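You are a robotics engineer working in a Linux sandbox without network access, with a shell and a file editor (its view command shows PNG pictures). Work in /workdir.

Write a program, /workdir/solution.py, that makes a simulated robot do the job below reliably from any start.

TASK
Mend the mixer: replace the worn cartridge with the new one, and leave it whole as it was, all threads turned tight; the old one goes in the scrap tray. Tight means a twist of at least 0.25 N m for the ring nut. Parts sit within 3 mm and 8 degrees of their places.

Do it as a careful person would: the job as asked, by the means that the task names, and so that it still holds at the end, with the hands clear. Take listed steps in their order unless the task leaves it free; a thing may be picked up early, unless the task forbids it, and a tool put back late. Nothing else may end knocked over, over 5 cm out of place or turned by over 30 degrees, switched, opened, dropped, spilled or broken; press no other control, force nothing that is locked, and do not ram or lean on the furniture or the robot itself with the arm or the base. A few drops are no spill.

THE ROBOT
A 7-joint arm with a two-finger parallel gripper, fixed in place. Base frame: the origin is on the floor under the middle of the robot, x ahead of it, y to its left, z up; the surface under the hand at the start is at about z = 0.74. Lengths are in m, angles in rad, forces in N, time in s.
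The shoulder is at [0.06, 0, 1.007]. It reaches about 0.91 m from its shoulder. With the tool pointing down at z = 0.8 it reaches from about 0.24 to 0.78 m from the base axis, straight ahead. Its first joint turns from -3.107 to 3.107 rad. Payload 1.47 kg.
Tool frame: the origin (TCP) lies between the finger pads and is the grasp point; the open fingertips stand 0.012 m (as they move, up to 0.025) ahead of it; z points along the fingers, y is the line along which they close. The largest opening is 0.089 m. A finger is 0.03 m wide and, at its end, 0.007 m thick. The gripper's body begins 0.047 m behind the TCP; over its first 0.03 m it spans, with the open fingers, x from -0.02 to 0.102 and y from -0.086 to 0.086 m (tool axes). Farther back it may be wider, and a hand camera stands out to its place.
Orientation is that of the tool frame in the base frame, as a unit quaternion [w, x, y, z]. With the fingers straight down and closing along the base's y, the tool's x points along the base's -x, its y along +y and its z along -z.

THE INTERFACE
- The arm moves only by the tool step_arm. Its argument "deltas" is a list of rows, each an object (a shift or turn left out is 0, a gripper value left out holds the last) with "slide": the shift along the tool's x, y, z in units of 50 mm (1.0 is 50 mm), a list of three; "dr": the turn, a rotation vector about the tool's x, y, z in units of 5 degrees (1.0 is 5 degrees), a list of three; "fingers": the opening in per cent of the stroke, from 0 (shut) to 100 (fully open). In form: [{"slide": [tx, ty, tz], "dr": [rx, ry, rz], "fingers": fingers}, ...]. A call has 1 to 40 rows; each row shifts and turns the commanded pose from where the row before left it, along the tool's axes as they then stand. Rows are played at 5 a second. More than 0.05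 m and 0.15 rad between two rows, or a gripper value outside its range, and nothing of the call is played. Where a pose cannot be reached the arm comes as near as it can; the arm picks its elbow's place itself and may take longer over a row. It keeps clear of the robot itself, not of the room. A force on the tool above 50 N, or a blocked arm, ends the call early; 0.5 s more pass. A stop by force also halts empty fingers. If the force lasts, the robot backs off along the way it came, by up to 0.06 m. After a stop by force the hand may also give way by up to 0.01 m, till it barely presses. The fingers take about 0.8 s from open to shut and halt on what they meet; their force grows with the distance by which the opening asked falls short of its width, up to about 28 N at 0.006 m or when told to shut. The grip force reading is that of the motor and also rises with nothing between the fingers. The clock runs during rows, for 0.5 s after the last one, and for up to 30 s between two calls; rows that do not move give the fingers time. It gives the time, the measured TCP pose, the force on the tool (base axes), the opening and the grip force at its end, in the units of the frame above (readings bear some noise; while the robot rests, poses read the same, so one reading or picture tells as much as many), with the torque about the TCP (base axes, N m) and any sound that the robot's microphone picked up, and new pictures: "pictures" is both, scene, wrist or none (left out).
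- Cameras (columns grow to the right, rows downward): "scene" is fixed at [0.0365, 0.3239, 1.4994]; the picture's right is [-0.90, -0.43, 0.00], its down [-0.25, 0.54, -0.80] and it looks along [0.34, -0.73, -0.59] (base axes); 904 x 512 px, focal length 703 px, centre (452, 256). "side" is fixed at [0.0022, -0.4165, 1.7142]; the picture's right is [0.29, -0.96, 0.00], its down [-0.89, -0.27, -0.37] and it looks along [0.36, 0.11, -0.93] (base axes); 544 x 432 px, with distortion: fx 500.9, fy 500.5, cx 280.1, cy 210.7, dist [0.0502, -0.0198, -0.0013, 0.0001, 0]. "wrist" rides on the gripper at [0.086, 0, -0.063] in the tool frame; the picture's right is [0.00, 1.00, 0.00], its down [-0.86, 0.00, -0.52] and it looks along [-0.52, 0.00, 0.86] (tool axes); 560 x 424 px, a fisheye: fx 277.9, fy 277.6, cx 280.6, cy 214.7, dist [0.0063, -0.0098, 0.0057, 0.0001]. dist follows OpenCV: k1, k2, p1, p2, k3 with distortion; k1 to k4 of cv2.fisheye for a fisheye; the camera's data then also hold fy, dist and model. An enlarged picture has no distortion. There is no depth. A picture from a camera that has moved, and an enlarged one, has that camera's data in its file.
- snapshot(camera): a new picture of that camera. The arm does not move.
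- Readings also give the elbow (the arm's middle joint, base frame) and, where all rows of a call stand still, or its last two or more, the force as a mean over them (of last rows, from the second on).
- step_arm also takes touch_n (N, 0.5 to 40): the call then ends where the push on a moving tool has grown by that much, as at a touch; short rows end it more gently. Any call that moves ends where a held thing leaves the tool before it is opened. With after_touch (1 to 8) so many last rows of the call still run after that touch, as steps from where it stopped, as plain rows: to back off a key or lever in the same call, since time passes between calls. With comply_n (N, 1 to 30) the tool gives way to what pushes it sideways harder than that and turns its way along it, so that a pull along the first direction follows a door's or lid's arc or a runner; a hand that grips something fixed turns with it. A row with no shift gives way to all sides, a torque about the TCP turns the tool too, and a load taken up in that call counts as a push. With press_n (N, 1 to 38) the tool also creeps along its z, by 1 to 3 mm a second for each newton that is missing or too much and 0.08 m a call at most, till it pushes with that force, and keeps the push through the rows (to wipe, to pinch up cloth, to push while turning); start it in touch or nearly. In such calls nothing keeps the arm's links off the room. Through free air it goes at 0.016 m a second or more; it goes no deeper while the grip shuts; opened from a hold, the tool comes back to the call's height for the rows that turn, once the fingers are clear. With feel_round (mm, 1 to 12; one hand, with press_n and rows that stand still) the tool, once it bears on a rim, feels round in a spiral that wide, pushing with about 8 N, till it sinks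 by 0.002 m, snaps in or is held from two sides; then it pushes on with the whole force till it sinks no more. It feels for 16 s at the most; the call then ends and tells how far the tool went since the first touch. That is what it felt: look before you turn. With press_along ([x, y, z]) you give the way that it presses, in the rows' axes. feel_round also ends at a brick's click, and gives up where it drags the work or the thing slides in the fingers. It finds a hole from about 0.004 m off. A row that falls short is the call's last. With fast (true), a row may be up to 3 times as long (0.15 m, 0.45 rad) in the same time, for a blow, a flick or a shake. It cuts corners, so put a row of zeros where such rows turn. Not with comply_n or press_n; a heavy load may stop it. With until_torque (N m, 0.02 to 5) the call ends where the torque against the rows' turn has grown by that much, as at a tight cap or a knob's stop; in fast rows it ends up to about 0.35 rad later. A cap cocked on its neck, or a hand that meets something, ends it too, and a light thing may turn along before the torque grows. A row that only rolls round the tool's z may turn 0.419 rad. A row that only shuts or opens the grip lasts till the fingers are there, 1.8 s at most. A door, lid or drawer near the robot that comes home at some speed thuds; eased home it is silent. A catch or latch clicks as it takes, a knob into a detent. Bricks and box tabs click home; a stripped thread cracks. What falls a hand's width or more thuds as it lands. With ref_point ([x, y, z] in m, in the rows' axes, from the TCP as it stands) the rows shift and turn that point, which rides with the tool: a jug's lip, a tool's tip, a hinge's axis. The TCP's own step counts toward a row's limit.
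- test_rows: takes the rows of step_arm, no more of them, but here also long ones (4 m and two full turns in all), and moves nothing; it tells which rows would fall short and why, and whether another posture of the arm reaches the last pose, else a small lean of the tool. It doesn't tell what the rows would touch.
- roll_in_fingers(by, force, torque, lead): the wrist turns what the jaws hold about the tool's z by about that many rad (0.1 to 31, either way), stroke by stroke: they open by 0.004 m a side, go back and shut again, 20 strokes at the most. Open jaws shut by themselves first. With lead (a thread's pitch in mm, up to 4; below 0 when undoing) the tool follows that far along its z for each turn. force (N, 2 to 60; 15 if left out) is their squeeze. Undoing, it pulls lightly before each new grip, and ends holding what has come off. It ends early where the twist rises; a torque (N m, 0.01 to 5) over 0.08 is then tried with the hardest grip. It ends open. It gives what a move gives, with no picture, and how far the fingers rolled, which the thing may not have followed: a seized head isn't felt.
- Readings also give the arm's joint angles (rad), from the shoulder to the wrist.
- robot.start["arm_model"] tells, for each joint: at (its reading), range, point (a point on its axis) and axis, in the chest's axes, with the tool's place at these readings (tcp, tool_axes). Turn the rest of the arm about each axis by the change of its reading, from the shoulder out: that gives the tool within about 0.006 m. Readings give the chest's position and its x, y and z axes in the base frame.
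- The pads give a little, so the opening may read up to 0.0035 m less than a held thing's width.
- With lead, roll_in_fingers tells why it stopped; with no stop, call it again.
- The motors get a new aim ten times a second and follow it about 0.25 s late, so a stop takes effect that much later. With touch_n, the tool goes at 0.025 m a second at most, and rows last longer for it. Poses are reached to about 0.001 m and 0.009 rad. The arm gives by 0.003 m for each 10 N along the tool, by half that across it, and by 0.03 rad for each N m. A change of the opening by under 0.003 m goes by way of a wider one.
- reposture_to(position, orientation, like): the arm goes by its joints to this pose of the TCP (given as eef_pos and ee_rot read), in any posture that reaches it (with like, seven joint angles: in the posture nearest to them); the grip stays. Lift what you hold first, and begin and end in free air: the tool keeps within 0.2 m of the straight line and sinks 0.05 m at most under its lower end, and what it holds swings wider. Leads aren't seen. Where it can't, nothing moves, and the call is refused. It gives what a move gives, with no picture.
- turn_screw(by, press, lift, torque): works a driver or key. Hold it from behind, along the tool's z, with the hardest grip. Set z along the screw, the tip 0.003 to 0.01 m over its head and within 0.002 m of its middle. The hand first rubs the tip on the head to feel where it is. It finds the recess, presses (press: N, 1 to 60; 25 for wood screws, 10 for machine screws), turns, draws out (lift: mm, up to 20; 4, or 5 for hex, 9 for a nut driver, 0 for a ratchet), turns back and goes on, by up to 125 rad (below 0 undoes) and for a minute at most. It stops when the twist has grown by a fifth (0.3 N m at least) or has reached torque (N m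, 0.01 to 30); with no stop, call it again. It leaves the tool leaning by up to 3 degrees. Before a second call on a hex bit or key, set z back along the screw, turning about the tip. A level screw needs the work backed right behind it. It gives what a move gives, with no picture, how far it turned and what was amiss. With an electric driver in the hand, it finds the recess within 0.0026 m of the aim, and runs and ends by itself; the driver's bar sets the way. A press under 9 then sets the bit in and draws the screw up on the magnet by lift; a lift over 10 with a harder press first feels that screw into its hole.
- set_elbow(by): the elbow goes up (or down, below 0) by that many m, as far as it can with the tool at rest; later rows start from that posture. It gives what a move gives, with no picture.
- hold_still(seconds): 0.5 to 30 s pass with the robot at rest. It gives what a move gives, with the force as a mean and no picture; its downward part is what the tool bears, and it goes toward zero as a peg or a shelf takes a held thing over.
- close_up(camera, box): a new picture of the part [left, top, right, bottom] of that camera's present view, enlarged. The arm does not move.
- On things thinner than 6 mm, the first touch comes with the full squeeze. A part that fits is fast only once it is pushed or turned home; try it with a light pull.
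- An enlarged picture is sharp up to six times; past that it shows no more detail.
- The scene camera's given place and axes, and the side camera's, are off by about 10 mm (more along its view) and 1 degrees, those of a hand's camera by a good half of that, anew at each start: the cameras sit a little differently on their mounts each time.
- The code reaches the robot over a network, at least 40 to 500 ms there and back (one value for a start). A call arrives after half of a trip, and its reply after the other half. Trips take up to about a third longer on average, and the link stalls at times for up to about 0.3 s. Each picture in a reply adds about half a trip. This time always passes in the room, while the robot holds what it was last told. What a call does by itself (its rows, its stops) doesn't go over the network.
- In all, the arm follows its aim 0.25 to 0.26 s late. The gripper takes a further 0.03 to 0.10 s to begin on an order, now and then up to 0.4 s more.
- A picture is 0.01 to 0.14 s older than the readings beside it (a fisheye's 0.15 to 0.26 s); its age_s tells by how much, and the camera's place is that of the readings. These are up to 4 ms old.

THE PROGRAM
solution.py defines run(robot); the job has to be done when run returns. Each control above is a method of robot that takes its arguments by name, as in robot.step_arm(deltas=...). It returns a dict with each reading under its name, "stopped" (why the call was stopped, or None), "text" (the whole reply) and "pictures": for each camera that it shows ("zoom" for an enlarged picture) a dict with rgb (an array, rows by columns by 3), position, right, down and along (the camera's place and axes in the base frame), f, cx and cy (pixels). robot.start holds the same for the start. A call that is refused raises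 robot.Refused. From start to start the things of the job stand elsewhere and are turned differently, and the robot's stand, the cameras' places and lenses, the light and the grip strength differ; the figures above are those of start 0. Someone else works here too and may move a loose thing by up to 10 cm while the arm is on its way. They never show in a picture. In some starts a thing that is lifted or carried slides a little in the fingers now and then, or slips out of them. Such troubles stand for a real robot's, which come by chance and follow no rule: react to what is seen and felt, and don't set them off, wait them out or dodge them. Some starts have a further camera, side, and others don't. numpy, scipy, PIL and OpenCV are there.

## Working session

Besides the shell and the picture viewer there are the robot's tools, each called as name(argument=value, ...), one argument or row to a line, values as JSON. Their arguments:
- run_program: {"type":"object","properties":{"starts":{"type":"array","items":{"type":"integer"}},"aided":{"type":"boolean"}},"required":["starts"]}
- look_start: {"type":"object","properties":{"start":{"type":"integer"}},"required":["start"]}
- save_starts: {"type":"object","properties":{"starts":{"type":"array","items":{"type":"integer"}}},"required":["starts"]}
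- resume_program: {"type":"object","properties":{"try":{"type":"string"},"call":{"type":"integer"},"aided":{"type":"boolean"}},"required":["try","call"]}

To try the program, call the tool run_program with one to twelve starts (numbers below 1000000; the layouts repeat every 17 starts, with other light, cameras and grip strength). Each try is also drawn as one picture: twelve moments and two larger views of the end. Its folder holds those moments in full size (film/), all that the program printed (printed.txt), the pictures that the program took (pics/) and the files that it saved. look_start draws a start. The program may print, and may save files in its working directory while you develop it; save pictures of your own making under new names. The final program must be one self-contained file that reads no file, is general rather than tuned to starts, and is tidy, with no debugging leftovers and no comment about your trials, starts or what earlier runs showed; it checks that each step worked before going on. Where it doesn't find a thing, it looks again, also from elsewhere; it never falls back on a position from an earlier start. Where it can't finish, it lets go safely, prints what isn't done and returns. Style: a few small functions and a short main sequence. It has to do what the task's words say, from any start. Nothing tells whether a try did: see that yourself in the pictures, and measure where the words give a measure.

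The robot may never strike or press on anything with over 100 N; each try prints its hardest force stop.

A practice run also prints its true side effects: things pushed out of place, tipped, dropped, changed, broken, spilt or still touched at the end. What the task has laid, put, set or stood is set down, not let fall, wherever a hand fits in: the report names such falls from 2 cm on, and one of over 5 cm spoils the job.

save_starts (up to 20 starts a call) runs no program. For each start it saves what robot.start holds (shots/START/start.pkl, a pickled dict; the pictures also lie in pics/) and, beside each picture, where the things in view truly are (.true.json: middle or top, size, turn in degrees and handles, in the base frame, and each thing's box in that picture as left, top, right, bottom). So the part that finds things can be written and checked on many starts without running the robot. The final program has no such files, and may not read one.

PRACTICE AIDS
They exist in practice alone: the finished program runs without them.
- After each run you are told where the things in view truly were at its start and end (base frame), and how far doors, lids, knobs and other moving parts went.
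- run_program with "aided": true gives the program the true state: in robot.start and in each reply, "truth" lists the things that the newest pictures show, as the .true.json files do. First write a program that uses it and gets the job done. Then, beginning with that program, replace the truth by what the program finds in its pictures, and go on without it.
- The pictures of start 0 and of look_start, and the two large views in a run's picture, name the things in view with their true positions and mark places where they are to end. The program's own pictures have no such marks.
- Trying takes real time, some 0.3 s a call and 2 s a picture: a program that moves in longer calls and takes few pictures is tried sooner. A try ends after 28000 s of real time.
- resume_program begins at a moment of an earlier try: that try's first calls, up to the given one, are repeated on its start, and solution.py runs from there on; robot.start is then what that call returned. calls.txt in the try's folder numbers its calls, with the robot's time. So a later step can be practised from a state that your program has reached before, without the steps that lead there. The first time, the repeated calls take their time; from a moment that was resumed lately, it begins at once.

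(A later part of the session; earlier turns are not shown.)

run_program(
  starts=[1023,1024,1025,1026,1027,1028,1029,1030,1031,1032,1033,1034],
)

```text
start 1023: the program ran to its end; ended at 894 s after 437 calls; force stops 0; side effects: none; picture: runs/073_start1023/film.png
truly, at the start (base frame, m): new cartridge middle [0.554, 0.483, 0.777], turned 91.0 degrees; dome cover middle [0.365, 0.585, 0.843], turned 0.0 degrees; mixer handle middle [0.401, 0.585, 0.878], turned 0.0 degrees; scrap top [0.36, 0.434, 0.744], turned -20.0 degrees; carrier handle middle [0.127, 0.415, 0.828], turned 0.0 degrees; green collar middle [-0.01, 0.51, 0.749], turned 0.0 degrees; pink hood middle [0.105, 0.505, 0.763], turned 0.0 degrees; vent insert middle [-0.009, 0.415, 0.749], turned 0.0 degrees; pink collar middle [-0.095, 0.51, 0.749], turned 0.0 degrees; vent insert middle [-0.075, 0.415, 0.749], turned 0.0 degrees; yellow hood middle [0.105, 0.585, 0.763], turned 0.0 degrees; vent insert middle [0.057, 0.415, 0.749], turned 0.0 degrees; bottle teat middle [-0.164, 0.415, 0.758], turned 0.0 degrees; bottle carrier middle [-0.095, 0.633, 0.753], turned 0.0 degrees; yellow collar middle [-0.18, 0.51, 0.749], turned 0.0 degrees; green hood middle [0.105, 0.67, 0.763], turned 0.0 degrees
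truly, at the end (base frame, m): new cartridge middle [0.365, 0.585, 0.84], turned 179.0 degrees; dome cover middle [0.365, 0.585, 0.843], turned 0.0 degrees; mixer handle middle [0.401, 0.585, 0.878], turned 0.0 degrees; worn cartridge middle [0.362, 0.439, 0.781], turned 24.0 degrees; scrap top [0.36, 0.434, 0.744], turned -20.0 degrees; scrap tray middle [0.36, 0.434, 0.754], turned -20.0 degrees; tap leaflet middle [0.385, 0.859, 0.873], turned 1.0 degrees; carrier handle middle [0.127, 0.415, 0.828], turned 0.0 degrees; yellow hood middle [0.105, 0.585, 0.763], turned 0.0 degrees; pink hood middle [0.105, 0.505, 0.763], turned 0.0 degrees; green hood middle [0.105, 0.67, 0.763], turned 0.0 degrees; vent insert middle [0.057, 0.415, 0.749], turned 0.0 degrees
The mixer is mended.

start 1024: the program ran to its end; ended at 846 s after 434 calls; force stops 0; side effects: none; picture: runs/073_start1024/film.png
truly, at the start (base frame, m): new cartridge middle [0.241, 0.375, 0.777], turned -15.0 degrees; dome cover middle [0.365, 0.485, 0.843], turned 0.0 degrees; mixer handle middle [0.401, 0.485, 0.878], turned 0.0 degrees; scrap top [0.554, 0.442, 0.744], turned -178.0 degrees; carrier handle middle [0.127, 0.315, 0.828], turned 0.0 degrees; pink hood middle [0.105, 0.405, 0.763], turned 0.0 degrees; yellow hood middle [0.105, 0.485, 0.763], turned 0.0 degrees; green hood middle [0.105, 0.57, 0.763], turned 0.0 degrees; vent insert middle [0.057, 0.315, 0.749], turned 0.0 degrees; green collar middle [-0.01, 0.41, 0.749], turned 0.0 degrees; vent insert middle [-0.009, 0.315, 0.749], turned 0.0 degrees; pink collar middle [-0.095, 0.41, 0.749], turned 0.0 degrees; vent insert middle [-0.075, 0.315, 0.749], turned 0.0 degrees
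truly, at the end (base frame, m): new cartridge middle [0.365, 0.485, 0.84], turned 0.0 degrees; dome cover middle [0.365, 0.485, 0.843], turned 0.0 degrees; mixer handle middle [0.401, 0.485, 0.878], turned 0.0 degrees; worn cartridge middle [0.542, 0.432, 0.781], turned 91.0 degrees; scrap top [0.554, 0.442, 0.744], turned -178.0 degrees; tap leaflet middle [0.376, 0.714, 0.873], turned -5.0 degrees; scrap tray middle [0.554, 0.442, 0.754], turned -178.0 degrees; carrier handle middle [0.127, 0.315, 0.828], turned 0.0 degrees; yellow hood middle [0.105, 0.485, 0.763], turned 0.0 degrees; pink hood middle [0.105, 0.405, 0.763], turned 0.0 degrees; green hood middle [0.105, 0.57, 0.763], turned 0.0 degrees; vent insert middle [0.057, 0.315, 0.749], turned 0.0 degrees
The mixer is mended.

start 1025: the program ran to its end; ended at 783 s after 423 calls; force stops 0; side effects: none; picture: runs/073_start1025/film.png
truly, at the start (base frame, m): new cartridge middle [0.424, 0.354, 0.777], turned 7.0 degrees; dome cover middle [0.315, 0.535, 0.843], turned 0.0 degrees; mixer handle middle [0.351, 0.535, 0.878], turned 0.0 degrees; scrap top [0.443, 0.515, 0.744], turned 69.0 degrees
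truly, at the end (base frame, m): new cartridge middle [0.316, 0.535, 0.84], turned -1.0 degrees; dome cover middle [0.315, 0.535, 0.843], turned 0.0 degrees; mixer handle middle [0.351, 0.535, 0.878], turned 0.0 degrees; worn cartridge middle [0.462, 0.495, 0.781], turned -68.0 degrees; scrap top [0.443, 0.515, 0.744], turned 69.0 degrees; tap leaflet middle [0.313, 0.76, 0.873], turned -6.0 degrees; scrap tray middle [0.443, 0.515, 0.754], turned 69.0 degrees; carrier handle middle [0.077, 0.365, 0.828], turned 0.0 degrees; yellow hood middle [0.055, 0.535, 0.763], turned 0.0 degrees; pink hood middle [0.055, 0.455, 0.763], turned 0.0 degrees; green hood middle [0.055, 0.62, 0.763], turned 0.0 degrees; vent insert middle [0.007, 0.365, 0.749], turned 0.0 degrees
The mixer is mended.

start 1026: the program ran to its end; ended at 867 s after 413 calls; force stops 0; side effects: none; picture: runs/073_start1026/film.png
truly, at the start (base frame, m): new cartridge middle [0.26, -0.354, 0.777], turned 38.0 degrees; dome cover middle [0.435, -0.415, 0.843], turned -90.0 degrees; mixer handle middle [0.435, -0.451, 0.878], turned -90.0 degrees; scrap top [0.316, -0.571, 0.744], turned -20.0 degrees; carrier handle middle [0.265, -0.177, 0.828], turned -90.0 degrees; pink hood middle [0.355, -0.155, 0.763], turned -90.0 degrees; yellow hood middle [0.435, -0.155, 0.763], turned -90.0 degrees; green hood middle [0.52, -0.155, 0.763], turned -90.0 degrees; tap leaflet middle [0.641, -0.432, 0.873], turned -105.0 degrees; vent insert middle [0.265, -0.107, 0.749], turned -90.0 degrees; green collar middle [0.36, -0.04, 0.749], turned -90.0 degrees; scrap tray middle [0.316, -0.571, 0.754], turned -20.0 degrees; vent insert middle [0.265, -0.041, 0.749], turned -90.0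 degrees
truly, at the end (base frame, m): new cartridge middle [0.435, -0.415, 0.84], turned -90.0 degrees; dome cover middle [0.435, -0.415, 0.843], turned -90.0 degrees; mixer handle middle [0.435, -0.451, 0.878], turned -91.0 degrees; worn cartridge middle [0.317, -0.569, 0.781], turned -90.0 degrees; scrap top [0.316, -0.571, 0.744], turned -20.0 degrees; tap leaflet middle [0.641, -0.432, 0.873], turned -105.0 degrees; scrap tray middle [0.316, -0.571, 0.754], turned -20.0 degrees; carrier handle middle [0.265, -0.177, 0.828], turned -90.0 degrees; yellow hood middle [0.435, -0.155, 0.763], turned -90.0 degrees; pink hood middle [0.355, -0.155, 0.763], turned -90.0 degrees; green hood middle [0.52, -0.155, 0.763], turned -90.0 degrees; vent insert middle [0.265, -0.107, 0.749], turned -90.0 degrees
The mixer is mended.

start 1027: the program ran to its end; ended at 737 s after 423 calls; force stops 0; side effects: none; picture: runs/073_start1027/film.png
truly, at the start (base frame, m): new cartridge middle [0.3, -0.529, 0.777], turned -108.0 degrees; dome cover middle [0.435, -0.365, 0.843], turned -90.0 degrees; mixer handle middle [0.435, -0.401, 0.878], turned -90.0 degrees; scrap top [0.476, -0.497, 0.744], turned -154.0 degrees; carrier handle middle [0.265, -0.127, 0.828], turned -90.0 degrees
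truly, at the end (base frame, m): new cartridge middle [0.435, -0.365, 0.84], turned 89.0 degrees; dome cover middle [0.435, -0.365, 0.843], turned -90.0 degrees; mixer handle middle [0.435, -0.401, 0.878], turned -90.0 degrees; worn cartridge middle [0.472, -0.517, 0.781], turned -15.0 degrees; scrap top [0.476, -0.497, 0.744], turned -154.0 degrees; scrap tray middle [0.476, -0.497, 0.754], turned -154.0 degrees; tap leaflet middle [0.689, -0.37, 0.873], turned -95.0 degrees; carrier handle middle [0.265, -0.127, 0.828], turned -90.0 degrees; yellow hood middle [0.435, -0.105, 0.763], turned -90.0 degrees; pink hood middle [0.355, -0.105, 0.763], turned -90.0 degrees; green hood middle [0.52, -0.105, 0.763], turned -90.0 degrees; vent insert middle [0.265, -0.057, 0.749], turned -90.0 degrees
The mixer is mended.

start 1028: the program ran to its end; ended at 857 s after 532 calls; force stops 0; side effects: none; picture: runs/073_start1028/film.png
truly, at the start (base frame, m): new cartridge middle [0.365, 0.438, 0.777], turned -15.0 degrees; dome cover middle [0.415, 0.535, 0.843], turned 0.0 degrees; mixer handle middle [0.451, 0.535, 0.878], turned 0.0 degrees; scrap top [0.546, 0.433, 0.744], turned -82.0 degrees; carrier handle middle [0.177, 0.365, 0.828], turned 0.0 degrees
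truly, at the end (base frame, m): new cartridge middle [0.234, 0.494, 0.757], turned -32.0 degrees; ring nut middle [0.316, 0.355, 0.748], turned -91.0 degrees; dome cover middle [0.415, 0.384, 0.754], turned -45.0 degrees; mixer handle middle [0.29, 0.565, 0.758], turned 0.0 degrees; worn cartridge middle [0.548, 0.434, 0.781], turned 63.0 degrees; scrap top [0.546, 0.433, 0.744], turned -82.0 degrees; scrap tray middle [0.546, 0.433, 0.754], turned -82.0 degrees; tap leaflet middle [0.423, 0.801, 0.873], turned 16.0 degrees; carrier handle middle [0.177, 0.365, 0.828], turned 0.0 degrees; yellow hood middle [0.155, 0.535, 0.763], turned 0.0 degrees; pink hood middle [0.155, 0.455, 0.763], turned 0.0 degrees; green hood middle [0.155, 0.62, 0.763], turned 0.0 degrees; vent insert middle [0.107, 0.365, 0.749], turned 0.0 degrees
Setback: the new cartridge slipped out of the fingers
Setback: the toppled cartridge is not between the fingers as it should be
Setback: the toppled cartridge is not between the fingers as it should be
Setback: the toppled cartridge is not between the fingers as it should be
Setback: the toppled cartridge is not between the fingers as it should be
Setback: the toppled cartridge is not between the fingers as it should be
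Not done: put in the new cartridge; screw the ring nut tight; put on the dome; put on the handle

start 1029: the program ran to its end; ended at 1258 s after 647 calls; force stops 0; side effects: none; picture: runs/073_start1029/film.png
truly, at the start (base frame, m): new cartridge middle [0.233, -0.541, 0.777], turned 154.0 degrees; dome cover middle [0.435, -0.415, 0.843], turned -90.0 degrees; mixer handle middle [0.435, -0.451, 0.878], turned -90.0 degrees; scrap top [0.3, -0.419, 0.744], turned 119.0 degrees; carrier handle middle [0.265, -0.177, 0.828], turned -90.0 degrees; scrap tray middle [0.3, -0.419, 0.754], turned 119.0 degrees; pink hood middle [0.355, -0.155, 0.763], turned -90.0 degrees; yellow hood middle [0.435, -0.155, 0.763], turned -90.0 degrees; vent insert middle [0.265, -0.107, 0.749], turned -90.0 degrees; green hood middle [0.52, -0.155, 0.763], turned -90.0 degrees
truly, at the end (base frame, m): new cartridge middle [0.435, -0.415, 0.84], turned 90.0 degrees; dome cover middle [0.435, -0.415, 0.843], turned -89.0 degrees; mixer handle middle [0.436, -0.451, 0.878], turned -89.0 degrees; worn cartridge middle [0.298, -0.422, 0.781], turned -73.0 degrees; scrap top [0.3, -0.419, 0.744], turned 119.0 degrees; scrap tray middle [0.3, -0.419, 0.754], turned 119.0 degrees; carrier handle middle [0.265, -0.177, 0.828], turned -90.0 degrees; yellow hood middle [0.435, -0.155, 0.763], turned -90.0 degrees; pink hood middle [0.355, -0.155, 0.763], turned -90.0 degrees; green hood middle [0.52, -0.155, 0.763], turned -90.0 degrees; tap leaflet middle [0.761, -0.435, 0.873], turned -93.0 degrees; vent insert middle [0.265, -0.107, 0.749], turned -90.0 degrees
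Setback: the worn cartridge slipped out of the fingers
Setback: the handle slipped out of the fingers
The mixer is mended.

start 1030: the program ran to its end; ended at 814 s after 479 calls; force stops 0; side effects: none; picture: runs/073_start1030/film.png
truly, at the start (base frame, m): new cartridge middle [0.427, 0.409, 0.777], turned 142.0 degrees; dome cover middle [0.415, 0.485, 0.843], turned 0.0 degrees; mixer handle middle [0.451, 0.485, 0.878], turned 0.0 degrees; scrap top [0.594, 0.471, 0.744], turned 122.0 degrees; carrier handle middle [0.177, 0.315, 0.828], turned 0.0 degrees; pink hood middle [0.155, 0.405, 0.763], turned 0.0 degrees; vent insert middle [0.107, 0.315, 0.749], turned 0.0 degrees; vent insert middle [0.041, 0.315, 0.749], turned 0.0 degrees; green collar middle [0.04, 0.41, 0.749], turned 0.0 degrees; yellow hood middle [0.155, 0.485, 0.763], turned 0.0 degrees; vent insert middle [-0.025, 0.315, 0.749], turned 0.0 degrees; pink collar middle [-0.045, 0.41, 0.749], turned 0.0 degrees; bottle teat middle [-0.114, 0.315, 0.758], turned 0.0 degrees; green hood middle [0.155, 0.57, 0.763], turned 0.0 degrees; yellow collar middle [-0.13, 0.41, 0.749], turned 0.0 degrees; bottle carrier middle [-0.045, 0.532, 0.753], turned 0.0 degrees
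truly, at the end (base frame, m): new cartridge middle [0.415, 0.485, 0.84], turned -180.0 degrees; dome cover middle [0.415, 0.485, 0.843], turned -82.0 degrees; mixer handle middle [0.451, 0.485, 0.878], turned 0.0 degrees; worn cartridge middle [0.582, 0.45, 0.781], turned 112.0 degrees; scrap top [0.594, 0.471, 0.744], turned 122.0 degrees; scrap tray middle [0.594, 0.471, 0.754], turned 122.0 degrees; carrier handle middle [0.177, 0.315, 0.828], turned 0.0 degrees; tap leaflet middle [0.428, 0.799, 0.873], turned -1.0 degrees; yellow hood middle [0.155, 0.485, 0.763], turned 0.0 degrees; pink hood middle [0.155, 0.405, 0.763], turned 0.0 degrees; green hood middle [0.155, 0.57, 0.763], turned 0.0 degrees; vent insert middle [0.107, 0.315, 0.749], turned 0.0 degrees
Setback: the ring nut slipped out of the fingers
Setback: the dome is no longer where it was
The mixer is mended.

start 1031: the program ran to its end; ended at 774 s after 441 calls; force stops 0; side effects: none; picture: runs/073_start1031/film.png
truly, at the start (base frame, m): new cartridge middle [0.321, -0.361, 0.777], turned -68.0 degrees; dome cover middle [0.435, -0.465, 0.843], turned -90.0 degrees; mixer handle middle [0.435, -0.501, 0.878], turned -90.0 degrees; scrap top [0.295, -0.555, 0.744], turned -163.0 degrees; carrier handle middle [0.265, -0.227, 0.828], turned -90.0 degrees; scrap tray middle [0.295, -0.555, 0.754], turned -163.0 degrees
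truly, at the end (base frame, m): new cartridge middle [0.435, -0.465, 0.84], turned -90.0 degrees; dome cover middle [0.435, -0.465, 0.843], turned -90.0 degrees; mixer handle middle [0.435, -0.501, 0.878], turned -90.0 degrees; worn cartridge middle [0.295, -0.555, 0.781], turned -67.0 degrees; scrap top [0.295, -0.555, 0.744], turned -163.0 degrees; scrap tray middle [0.295, -0.555, 0.754], turned -163.0 degrees; tap leaflet middle [0.713, -0.467, 0.873], turned -105.0 degrees; carrier handle middle [0.265, -0.227, 0.828], turned -90.0 degrees; yellow hood middle [0.435, -0.205, 0.763], turned -90.0 degrees; pink hood middle [0.355, -0.205, 0.763], turned -90.0 degrees; green hood middle [0.52, -0.205, 0.763], turned -90.0 degrees; vent insert middle [0.265, -0.157, 0.749], turned -90.0 degrees
The mixer is mended.

start 1032: the program ran to its end; ended at 924 s after 521 calls; force stops 0; side effects: none; picture: runs/073_start1032/film.png
truly, at the start (base frame, m): new cartridge middle [0.246, -0.373, 0.777], turned -174.0 degrees; dome cover middle [0.435, -0.315, 0.843], turned -90.0 degrees; mixer handle middle [0.435, -0.351, 0.878], turned -90.0 degrees; scrap top [0.409, -0.454, 0.744], turned 90.0 degrees; carrier handle middle [0.265, -0.077, 0.828], turned -90.0 degrees; pink hood middle [0.355, -0.055, 0.763], turned -90.0 degrees; yellow hood middle [0.435, -0.055, 0.763], turned -90.0 degrees; green hood middle [0.52, -0.055, 0.763], turned -90.0 degrees; vent insert middle [0.265, -0.007, 0.749], turned -90.0 degrees; green collar middle [0.36, 0.06, 0.749], turned -90.0 degrees; vent insert middle [0.265, 0.059, 0.749], turned -90.0 degrees
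truly, at the end (base frame, m): new cartridge middle [0.435, -0.315, 0.84], turned 89.0 degrees; dome cover middle [0.435, -0.315, 0.843], turned -106.0 degrees; mixer handle middle [0.434, -0.351, 0.878], turned -92.0 degrees; worn cartridge middle [0.385, -0.451, 0.781], turned -129.0 degrees; scrap top [0.409, -0.454, 0.744], turned 90.0 degrees; tap leaflet middle [0.654, -0.336, 0.873], turned -94.0 degrees; scrap tray middle [0.409, -0.454, 0.754], turned 90.0 degrees; carrier handle middle [0.265, -0.077, 0.828], turned -90.0 degrees; yellow hood middle [0.435, -0.055, 0.763], turned -90.0 degrees; pink hood middle [0.355, -0.055, 0.763], turned -90.0 degrees; green hood middle [0.52, -0.055, 0.763], turned -90.0 degrees; vent insert middle [0.265, -0.007, 0.749], turned -90.0 degrees
Setback: the dome slipped out of the fingers
Setback: the ring nut slipped out of the fingers
Setback: the ring nut slipped out of the fingers
The mixer is mended.

start 1033: the program ran to its end; ended at 827 s after 453 calls; force stops 0; side effects: none; picture: runs/073_start1033/film.png
truly, at the start (base frame, m): new cartridge middle [0.458, 0.441, 0.777], turned -26.0 degrees; dome cover middle [0.265, 0.585, 0.843], turned 0.0 degrees; mixer handle middle [0.301, 0.585, 0.878], turned 0.0 degrees; scrap top [0.263, 0.45, 0.744], turned 149.0 degrees
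truly, at the end (base frame, m): new cartridge middle [0.265, 0.585, 0.84], turned 0.0 degrees; dome cover middle [0.265, 0.585, 0.843], turned 0.0 degrees; mixer handle middle [0.301, 0.585, 0.878], turned 1.0 degrees; worn cartridge middle [0.265, 0.45, 0.781], turned 0.0 degrees; scrap top [0.263, 0.45, 0.744], turned 149.0 degrees; scrap tray middle [0.263, 0.45, 0.754], turned 149.0 degrees; carrier handle middle [0.027, 0.415, 0.828], turned 0.0 degrees; tap leaflet middle [0.271, 0.887, 0.873], turned 2.0 degrees; yellow hood middle [0.005, 0.585, 0.763], turned 0.0 degrees; pink hood middle [0.005, 0.505, 0.763], turned 0.0 degrees; green hood middle [0.005, 0.67, 0.763], turned 0.0 degrees; vent insert middle [-0.043, 0.415, 0.749], turned 0.0 degrees
The mixer is mended.

start 1034: the program ran to its end; ended at 829 s after 446 calls; force stops 0; side effects: none; picture: runs/073_start1034/film.png
truly, at the start (base frame, m): new cartridge middle [0.398, -0.529, 0.777], turned 131.0 degrees; dome cover middle [0.435, -0.415, 0.843], turned -90.0 degrees; mixer handle middle [0.435, -0.451, 0.878], turned -90.0 degrees; scrap top [0.299, -0.346, 0.744], turned 84.0 degrees; carrier handle middle [0.265, -0.177, 0.828], turned -90.0 degrees
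truly, at the end (base frame, m): new cartridge middle [0.435, -0.415, 0.84], turned 91.0 degrees; dome cover middle [0.435, -0.415, 0.843], turned -90.0 degrees; mixer handle middle [0.436, -0.451, 0.878], turned -89.0 degrees; worn cartridge middle [0.299, -0.348, 0.781], turned -91.0 degrees; scrap top [0.299, -0.346, 0.744], turned 84.0 degrees; scrap tray middle [0.299, -0.346, 0.754], turned 84.0 degrees; carrier handle middle [0.265, -0.177, 0.828], turned -90.0 degrees; tap leaflet middle [0.741, -0.419, 0.873], turned -92.0 degrees; yellow hood middle [0.435, -0.155, 0.763], turned -90.0 degrees; pink hood middle [0.355, -0.155, 0.763], turned -90.0 degrees; green hood middle [0.52, -0.155, 0.763], turned -90.0 degrees; vent insert middle [0.265, -0.107, 0.749], turned -90.0 degrees
The mixer is mended.
```

```bash
cd /workdir && cp solution.py solution_073.py && rm -rf src_073 && cp -r src src_073 && cat src/d_bench.py
```

```text
# ---------------------------------------------------------------- the parts and the bench

# width: between the fingers; hold: height of the fingertips over the part's foot when gripped;
# seat, rim: height of its foot over the table when fitted, and where it can first meet the mixer;
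# top, probe: height at which fingertips of that opening meet the fitted part;
# flats: the turn between two ways of gripping it (0 if it is round).
Part = namedtuple("Part", "name pattern fallen width hold seat rim top probe flats radius height lever")
HANDLE = Part("handle", DOTS, HANDLE_FALLEN, 0.0375, 0.004, 0.120, 0.138, 0.1467, 0, np.pi, 0.019, 0.035, 0.072)
DOME = Part("dome", DOME_TOP, DOME_FALLEN, 0.0545, 0.003, 0.088, 0.106, 0.1167, 0.03, 0, 0.028, 0.029, 0)
NUT = Part("ring nut", NUT_TOP, NUT_FALLEN, 0.048, 0.003, 0.089, 0.106, 0.106, 0.03, 0, 0.024, 0.017, 0)
WORN = Part("worn cartridge", WORN_BODY, WORN_FALLEN, 0.0238, 0.0425, 0.063, 0.101, 0.138, 0, 0, 0.018, 0.075, 0)
NEW = Part("new cartridge", NEW_BODY, NEW_FALLEN, 0.009, 0.059, 0.063, 0.101, 0.138, 0, np.pi / 2, 0.018, 0.075, 0)

# A toppled part is carried with the tool at a twist to it, and stood up by quarter turns about its y,
# along which it has its girth. For each of the turns the fingertips go to a point (x, height) of it.
Toppled = namedtuple("Toppled", "name width hold flats twist girth turns")
ON_ITS_SIDE = Toppled("toppled handle", 0.028, 0.006, np.pi, np.pi / 2, 0.0375, [(-0.017, 0.0165)])
ROLLED = Toppled("toppled cartridge", 0.035, 0.008, np.pi, 0, 0.035, [(0, 0.0145)])
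TOPPLED = {LEVER_LEFT: ON_ITS_SIDE, LEVER_RIGHT: ON_ITS_SIDE, NEW_DOWN: ROLLED, WORN_DOWN: ROLLED,
           LEVER_DOWN: Toppled("toppled handle", 0.0375, 0.012, np.pi, np.pi / 2, 0.0375, [(-0.003, 0.0195)]),
           HOLLOW_UP: Toppled("toppled dome", 0.0545, 0.01, 0, 0, 0.0545, [(-0.006, 0.012), (0.014, 0.021)]),
           THREAD_UP: Toppled("toppled ring nut", 0.048, 0.003, 0, 0, 0.048, [(-0.006, 0.0095), (0.02, 0.02)])}

TABLE_GUESS = 0.74
BOARD_HALF = 0.05  # the mixer stands on a square board
TRAVEL_HEIGHT, SURVEY_HEIGHT = 0.22, 0.28  # of the TCP over the table
FINGER_PLAY = 0.018  # how much wider than a part the fingers open
SLIDE_ROOM = 0.016  # how far a part may have slid down in the fingers
LOW, WALL = 0.035, 9.0  # heights taken for unknown things on the mat and beside it
ALL_YAWS = np.arange(16) * np.pi / 8


def footprint(place, yaw, radius, length, top):
    """Points round a disc that is drawn out along a heading, each with the height of its top."""
    points = [place + along * heading(yaw) + radius * heading(angle)
              for along in np.arange(0, length + 0.01, 0.012) for angle in ALL_YAWS]
    return np.array(points) * [1, 1, 0] + top * UP


def hand_boxes(part):
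    """Fingers, knuckles and body of the hand at a part: underside, middle and half sizes of each."""
    half = (part.width + FINGER_PLAY) / 2
    return [(part.hold, (0, 0), (0.016, half + 0.02)),
            (part.hold + 0.03, (0, 0), (0.022, half + 0.04)),
            (part.hold + 0.066, (0.033, 0), (0.077, 0.086))]


def clearance(points, boxes, places, yaw):
    """At each place, the least distance of some boxes from the points that stand as high as they."""
    room = np.full(len(places), 1.0)
    for underside, middle, half in boxes:
        local = (points[points[:, 2] > underside] - places[:, None]) @ turn(yaw * UP)
        room = np.minimum(room, box_distance(local[..., :2] - middle, half).min(1, initial=1))
    return room


def beyond_hull(mask, sweep):
    """Signed distance of each cell, in cells, from the convex hull of a mask swept along a vector."""
    points, outside = cv2.findNonZero(mask.astype(np.uint8)), np.ones(mask.shape, np.uint8)
    cv2.fillConvexPoly(outside, cv2.convexHull(np.vstack([points, points + sweep]).astype(np.int32)), 0)
    return cv2.distanceTransform(outside, cv2.DIST_L2, 5) - cv2.distanceTransform(1 - outside, cv2.DIST_L2, 5)


class Bench:
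    """What stands where: the mixer, the mat, the tray and the parts on the mat."""

    def __init__(self, mixer, yaw, views):
        self.mixer, self.yaw = mixer, yaw
        self.away = heading(yaw + np.pi / 2) * np.sign(mixer @ heading(yaw + np.pi / 2))  # across the table
        self.tray, self.lying, self.failed_yaws = None, {}, []
        cells = grid(mixer, 0.42, 0.005)
        mat = np.max([view.shows("mat", cells) for view in views], 0) > 0.5
        mat = cv2.morphologyEx(cv2.medianBlur(mat.astype(np.uint8), 3), cv2.MORPH_OPEN, np.ones((3, 3)))
        labels = cv2.connectedComponents(mat, connectivity=4)[1]
        near = labels[(apart(cells, mixer) < 0.14) & (mat > 0)]
        if near.size < 500:
            raise Setback("the mat round the mixer was not seen")
        mat = (labels == np.bincount(near).argmax()) & (apart(cells, mixer) > 0.06)
        self.beyond = beyond_hull(mat, np.zeros(2)) * 0.005
        walls = np.abs(beyond_hull(mat, -len(mat) * self.away[:2]) * 0.005 - 0.034) < 0.007  # open toward the robot
        cells, mat, beyond, walls = (plan[::2, ::2] for plan in (cells, mat, self.beyond, walls))
        self.spots, cells = cells[mat], cells * [1, 1, 0]
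        self.border = cells[~mat & (np.abs(beyond) < 0.012)] + LOW * UP
        self.obstacles = np.vstack([cells[~mat & (beyond <= -0.012)] + LOW * UP, cells[walls] + WALL * UP,
                                    footprint(mixer, yaw, 0.028, 0, WORN.top),
                                    footprint(mixer, yaw, 0.013, 0.1, 0.1)])

    def on_mat(self, places, margin):
        """How far to trust finds at some places: less at the mat's edge, where the white table shows,
        and not at all on the mixer's board, out of reach, behind the mat, or more than a margin beside it."""
        index = np.rint((places - self.mixer) / 0.005).astype(int) + len(self.beyond) // 2
        index = np.clip(index, 0, len(self.beyond) - 1)
        beyond = self.beyond[index[..., 1], index[..., 0]]
        off_board = box_distance(((places - self.mixer) @ turn(self.yaw * UP))[..., :2], BOARD_HALF) > 0
        in_range = (apart(places, SHOULDER) < REACH) & (places @ self.away < (self.spots @ self.away).max())
        return np.interp(beyond, (-0.03, -0.01), (1, 0.85)) * (off_board & in_range & (beyond < margin))

    def neighbours(self, part):
        """The footprints of the other parts on the mat; the worn cartridge's place is kept from the start."""
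        return {other: footprint(found.place, found.yaw, other.radius, other.lever, other.height)
                for other, found in {WORN: self.tray, **self.lying}.items() if found and other is not part}

    def best_pose(self, part, boxes, places, yaws, costs, *shunned):
        """The place and tool yaw, out of some, that leave most room to the obstacles and to shunned points."""
        points, poses = np.vstack([self.obstacles, *shunned, *self.neighbours(part).values()]), []
        for yaw, cost in zip(yaws, np.broadcast_to(costs, (len(yaws), len(places)))):
            room = clearance(points, boxes, places, yaw)
            roll = np.maximum(np.abs(roll_at(places, yaw)), abs(roll_at(self.mixer, yaw)))
            failures = sum(np.cos(yaw - other) > 0.6 for other in self.failed_yaws)
            worth = np.minimum(room, 0.015) + 10 * np.minimum(room, 0) - cost - 0.02 * failures \
                - 0.001 * roll - 10 * (roll > ROLL_LIMIT)
            poses.append((worth.max(), places[worth.argmax()], yaw))
        return max(poses, key=lambda pose: pose[0])[1:]

    def grip_pose(self, part, found, skews=(0, 0.3, -0.3)):
        """Where to grip a part on the mat. A long one is gripped askew only if there is no room otherwise,
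        and the handle so that the wrist can fit it."""
        twists, costs = np.arange(0, 6.2, part.flats) if part.flats else ALL_YAWS, 0
        if part.flats == np.pi:
            twists = np.add.outer(twists, skews).ravel()
            if part is HANDLE:
                twists = twists[np.abs(roll_at(self.mixer, self.yaw + twists)) < ROLL_LIMIT]
            costs = 0.06 * np.abs(np.sin(twists))[:, None]
        return self.best_pose(part, hand_boxes(part), found.place[None], found.yaw + twists, costs)

    def carrying_pose(self, found):
        """Where to grip a toppled part."""
        toppled = TOPPLED[found.posture]
        return self.grip_pose(toppled, found._replace(yaw=found.yaw + toppled.twist), (0, 0.3, -0.3, 0.6, -0.6))

    def in_the_way(self, part):
        """The parts that the hand would meet even at the best grip of another."""
        place, yaw = self.grip_pose(part, self.lying[part])
        return [other for other, points in self.neighbours(part).items()
                if other is not WORN and clearance(points, hand_boxes(part), place[None], yaw)[0] < 0]

    def spot_costs(self, farthest):
        """Spots are better near the mixer, back from the table's edge, and well within reach."""
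        reach, depth = apart(self.spots, SHOULDER), self.spots @ self.away
        return 0.02 * apart(self.spots, self.mixer) + 0.2 * np.maximum(depth.min() + 0.11 - depth, 0) \
            + np.abs(reach - np.clip(reach, 0.33, farthest)) + 10 * (reach > EASY_REACH)

    def parking_boxes(self, grip):
        part = grip.part
        own = (0, (np.cos(grip.yaw) * part.lever / 2, 0), (part.radius + part.lever / 2, part.radius))
        return hand_boxes(part) + [own]

    def parking_pose(self, grip):
        """A free spot for the held part."""
        boxes = self.parking_boxes(grip)
        return self.best_pose(grip.part, boxes, self.spots, ALL_YAWS, self.spot_costs(0.66), self.border)

    def still_free(self, view, grip, place, yaw):
        """Whether a picture shows room at a parking spot; if it doesn't, the spot is given up."""
        cells = grid(place, 0.06 + grip.part.lever / 2, 0.005)
        tops = cells * [1, 1, 0] + LOW * UP
        taken = view.shows("blue red" if grip.part is HANDLE else "blue red brass gleam silver", cells) > 0.7
        taken = cv2.erode(taken.astype(np.uint8), np.ones((2, 2))) > 0
        free = clearance(tops[taken], self.parking_boxes(grip), place[None], yaw)[0] > -0.002
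        self.spots = self.spots[free | (apart(self.spots, place) > 0.04)]
        return free

    def turning_pose(self, posture):
        """A spot for a toppled part, with room for the hand to lean both ways."""
        toppled = TOPPLED[posture]
        ahead = max(x for x, _ in toppled.turns)
        boxes = [(0, (-0.02, 0), (0.045, 0.05)), (0.04, (0.07 + ahead, 0), (0.075, 0.04)),
                 (0.04, (-0.09, 0), (0.08, 0.075)), (0.09, (-0.16, 0), (0.15, 0.055))]
        boxes += [(0, outline.offset, np.add(outline.box, outline.radius + 0.005)) for outline in posture]
        yaws = [yaw for yaw in ALL_YAWS if abs(roll_at(self.mixer, yaw)) > 1.2]
        too_far = np.array([apart(self.spots - 0.2 * heading(yaw), SHOULDER) > EASY_REACH for yaw in yaws])
        return self.best_pose(toppled, boxes, self.spots, yaws, self.spot_costs(0.55) + too_far, self.border)

    def tray_pose(self, tray):
        """Where to stand the worn cartridge in the tray."""
        shifts = grid(np.zeros(3), 1, 0.5).reshape(-1, 3) * [0.012, 0.022, 0]
        places = tray.place + shifts @ turn(-tray.yaw * UP)
        costs = 0.05 * apart(places, tray.place) + np.maximum(apart(places, SHOULDER) - 0.69, 0)
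        return self.best_pose(WORN, hand_boxes(WORN), places, ALL_YAWS, costs)


def mixer_guesses(pictures):
    """Places where the cameras show a wooden board on the mat, the best agreed on first."""
    centre = SHOULDER + TABLE_GUESS * UP
    finds = [View(camera).find(BOARD, centre, 0.75, lambda places: apart(places, centre) < 0.75)
             for camera in pictures]
    finds = [found for found in finds if found]
    finds.sort(key=lambda a: -a.score - sum(b.score for b in finds if apart(a.place, b.place) < 0.07))
    return [found.place for found in finds]


def find_mixer(arm, eye):
    """Bring the hand over the mixer and give its rough place."""
    pictures = list(arm.robot.start["pictures"].values())
    for direction in (0, 0.7, 1.4, -0.7, -1.4, None):
        for guess in mixer_guesses(pictures):
            arm.raise_elbow()
            arm.go(guess - 0.05 * heading(bearing(guess)) + (SURVEY_HEIGHT + 0.03) * UP, bearing(guess))
            view = eye.look()
            board = view.find(BOARD, guess, 0.1)
            if board:
                eye.balance(view, board.place)
                foot = board.place + HANDLE.seat * UP
                handle = eye.look(foot + DOT_HEIGHT * UP, 0.08).find(DOTS, foot, 0.06)
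                if handle:
                    return handle.place - HANDLE.seat * UP
                eye.white = None
        if direction is not None:
            arm.go(SHOULDER + 0.36 * heading(direction) + (TABLE_GUESS + 0.38) * UP, direction)
            pictures = [eye.look().camera, arm.robot.snapshot(camera="scene")["pictures"]["scene"]]
    raise Setback("the mixer was not found")


def dots_of(mixer, yaw):
    """The red and the blue dot of the fitted handle."""
    middle = mixer + (HANDLE.seat + DOT_HEIGHT) * UP
    return middle + np.outer([1, -1], 0.004 * heading(yaw + np.pi / 2))


def calibrate(sightings, guess, height_doubt):
    """The camera's error, and the mixer's place and yaw, that explain sightings of the dots."""
    def misses(x):
        dots, out = dots_of(x[6:9], x[9]), []
        for camera, rot, seen in sightings:
            scale = np.linalg.norm(dots[0] - camera["position"]) / camera["f"]
            out.append((project(corrected(camera, rot, x[:6]), dots) - project(camera, seen)) * scale)
        return np.r_[np.ravel(out) / 0.0002, x[:3] / 0.006, x[3:6] / 0.01, (x[8] - guess[2]) / height_doubt]

    red, blue = sightings[0][2]
    start = [*np.zeros(6), *guess, np.arctan2(*(red - blue)[1::-1]) - np.pi / 2]
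    fit = least_squares(misses, start, loss="soft_l1", f_scale=2, x_scale=0.001)
    if np.median(np.abs(fit.fun)) > 2:
        raise Setback("the pictures of the handle do not agree")
    return fit.x[:6], fit.x[6:9], fit.x[9]


def feel_top(arm, mixer, part, force=10, seconds=0):
    """Press the fingertips on the mixer; gives how much higher they stop than on a fitted part."""
    arm.fingers(part.probe)
    expected = mixer + (part.top + tip_length(part.probe)) * UP
    arm.settle(expected + 0.04 * UP)
    touched = arm.lower(expected[2] - 0.016, 10)
    excess = arm.pos[2] - expected[2]
    if touched and seconds:
        arm.play([{}] * 5 * seconds, press_n=force)
    arm.go(expected + 0.04 * UP, step=0.01)
    return excess if touched else -np.inf


def survey(arm, eye):
    """Find the mixer, calibrate the wrist camera on its handle, and map the mat."""
    eye.error, eye.white = np.zeros(6), None
    guess = find_mixer(arm, eye)
    arm.raise_elbow()
    sightings, wide = [], []
    for roll, height in [(roll, SURVEY_HEIGHT) for roll in (2.3, 0.8, -0.8, -2.3)] \
            + [(roll, TRAVEL_HEIGHT - 0.015) for roll in (-2.0, 0, 2.0)]:
        arm.go(guess + height * UP, bearing(guess) - roll)
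        view = eye.look(dots_of(guess, 0)[0], 0.04)
        handle = view.find(DOTS, guess + HANDLE.seat * UP, 0.035)
        if handle:
            sightings.append((view.camera, arm.rot, dots_of(handle.place - HANDLE.seat * UP, handle.yaw)))
        if height == SURVEY_HEIGHT:
            wide.append((eye.look().camera, arm.rot))
    if len(sightings) < 5:
        raise Setback("the handle was not seen from enough sides")
    _, mixer, _ = calibrate(sightings, guess, 0.01)
    excess = feel_top(arm, mixer, HANDLE)
    if np.isinf(excess):
        raise Setback("the handle was not felt")
    eye.error, mixer, yaw = calibrate(sightings, mixer + excess * UP, 0.0001)
    views = [View(corrected(camera, rot, eye.error), eye.white) for camera, rot in wide]
    bench = Bench(mixer, yaw, views)
    bench.tray = best_find(bench, views, TRAY_RIM)
    bench.lying[NEW] = best_find(bench, views, NEW_BODY)
    return bench


def find_on_mat(bench, view, pattern, near, reach, leeway=0):
    """A thing on or beside the mat, within reach of a place; None if a close picture doesn't show it."""
    found = view.find(pattern, near, reach, lambda places: bench.on_mat(places, 0.1), leeway)
    if found and pattern is NEW_BODY:
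        yaw = cartridge_yaw(view, found.place)
        return None if yaw is None else found._replace(yaw=yaw)
    return found


def best_find(bench, views, pattern, margin=0.03):
    """The likeliest place of a thing on the mat in some wide pictures, or None."""
    low, high = bench.spots.min(0), bench.spots.max(0)
    reach = (high - low).max() / 2 + margin
    finds = [view.find(pattern, (low + high) / 2, reach, lambda places: bench.on_mat(places, margin), leeway=0.25)
             for view in views]
    return max(filter(None, finds), key=lambda found: found.score, default=None)
```

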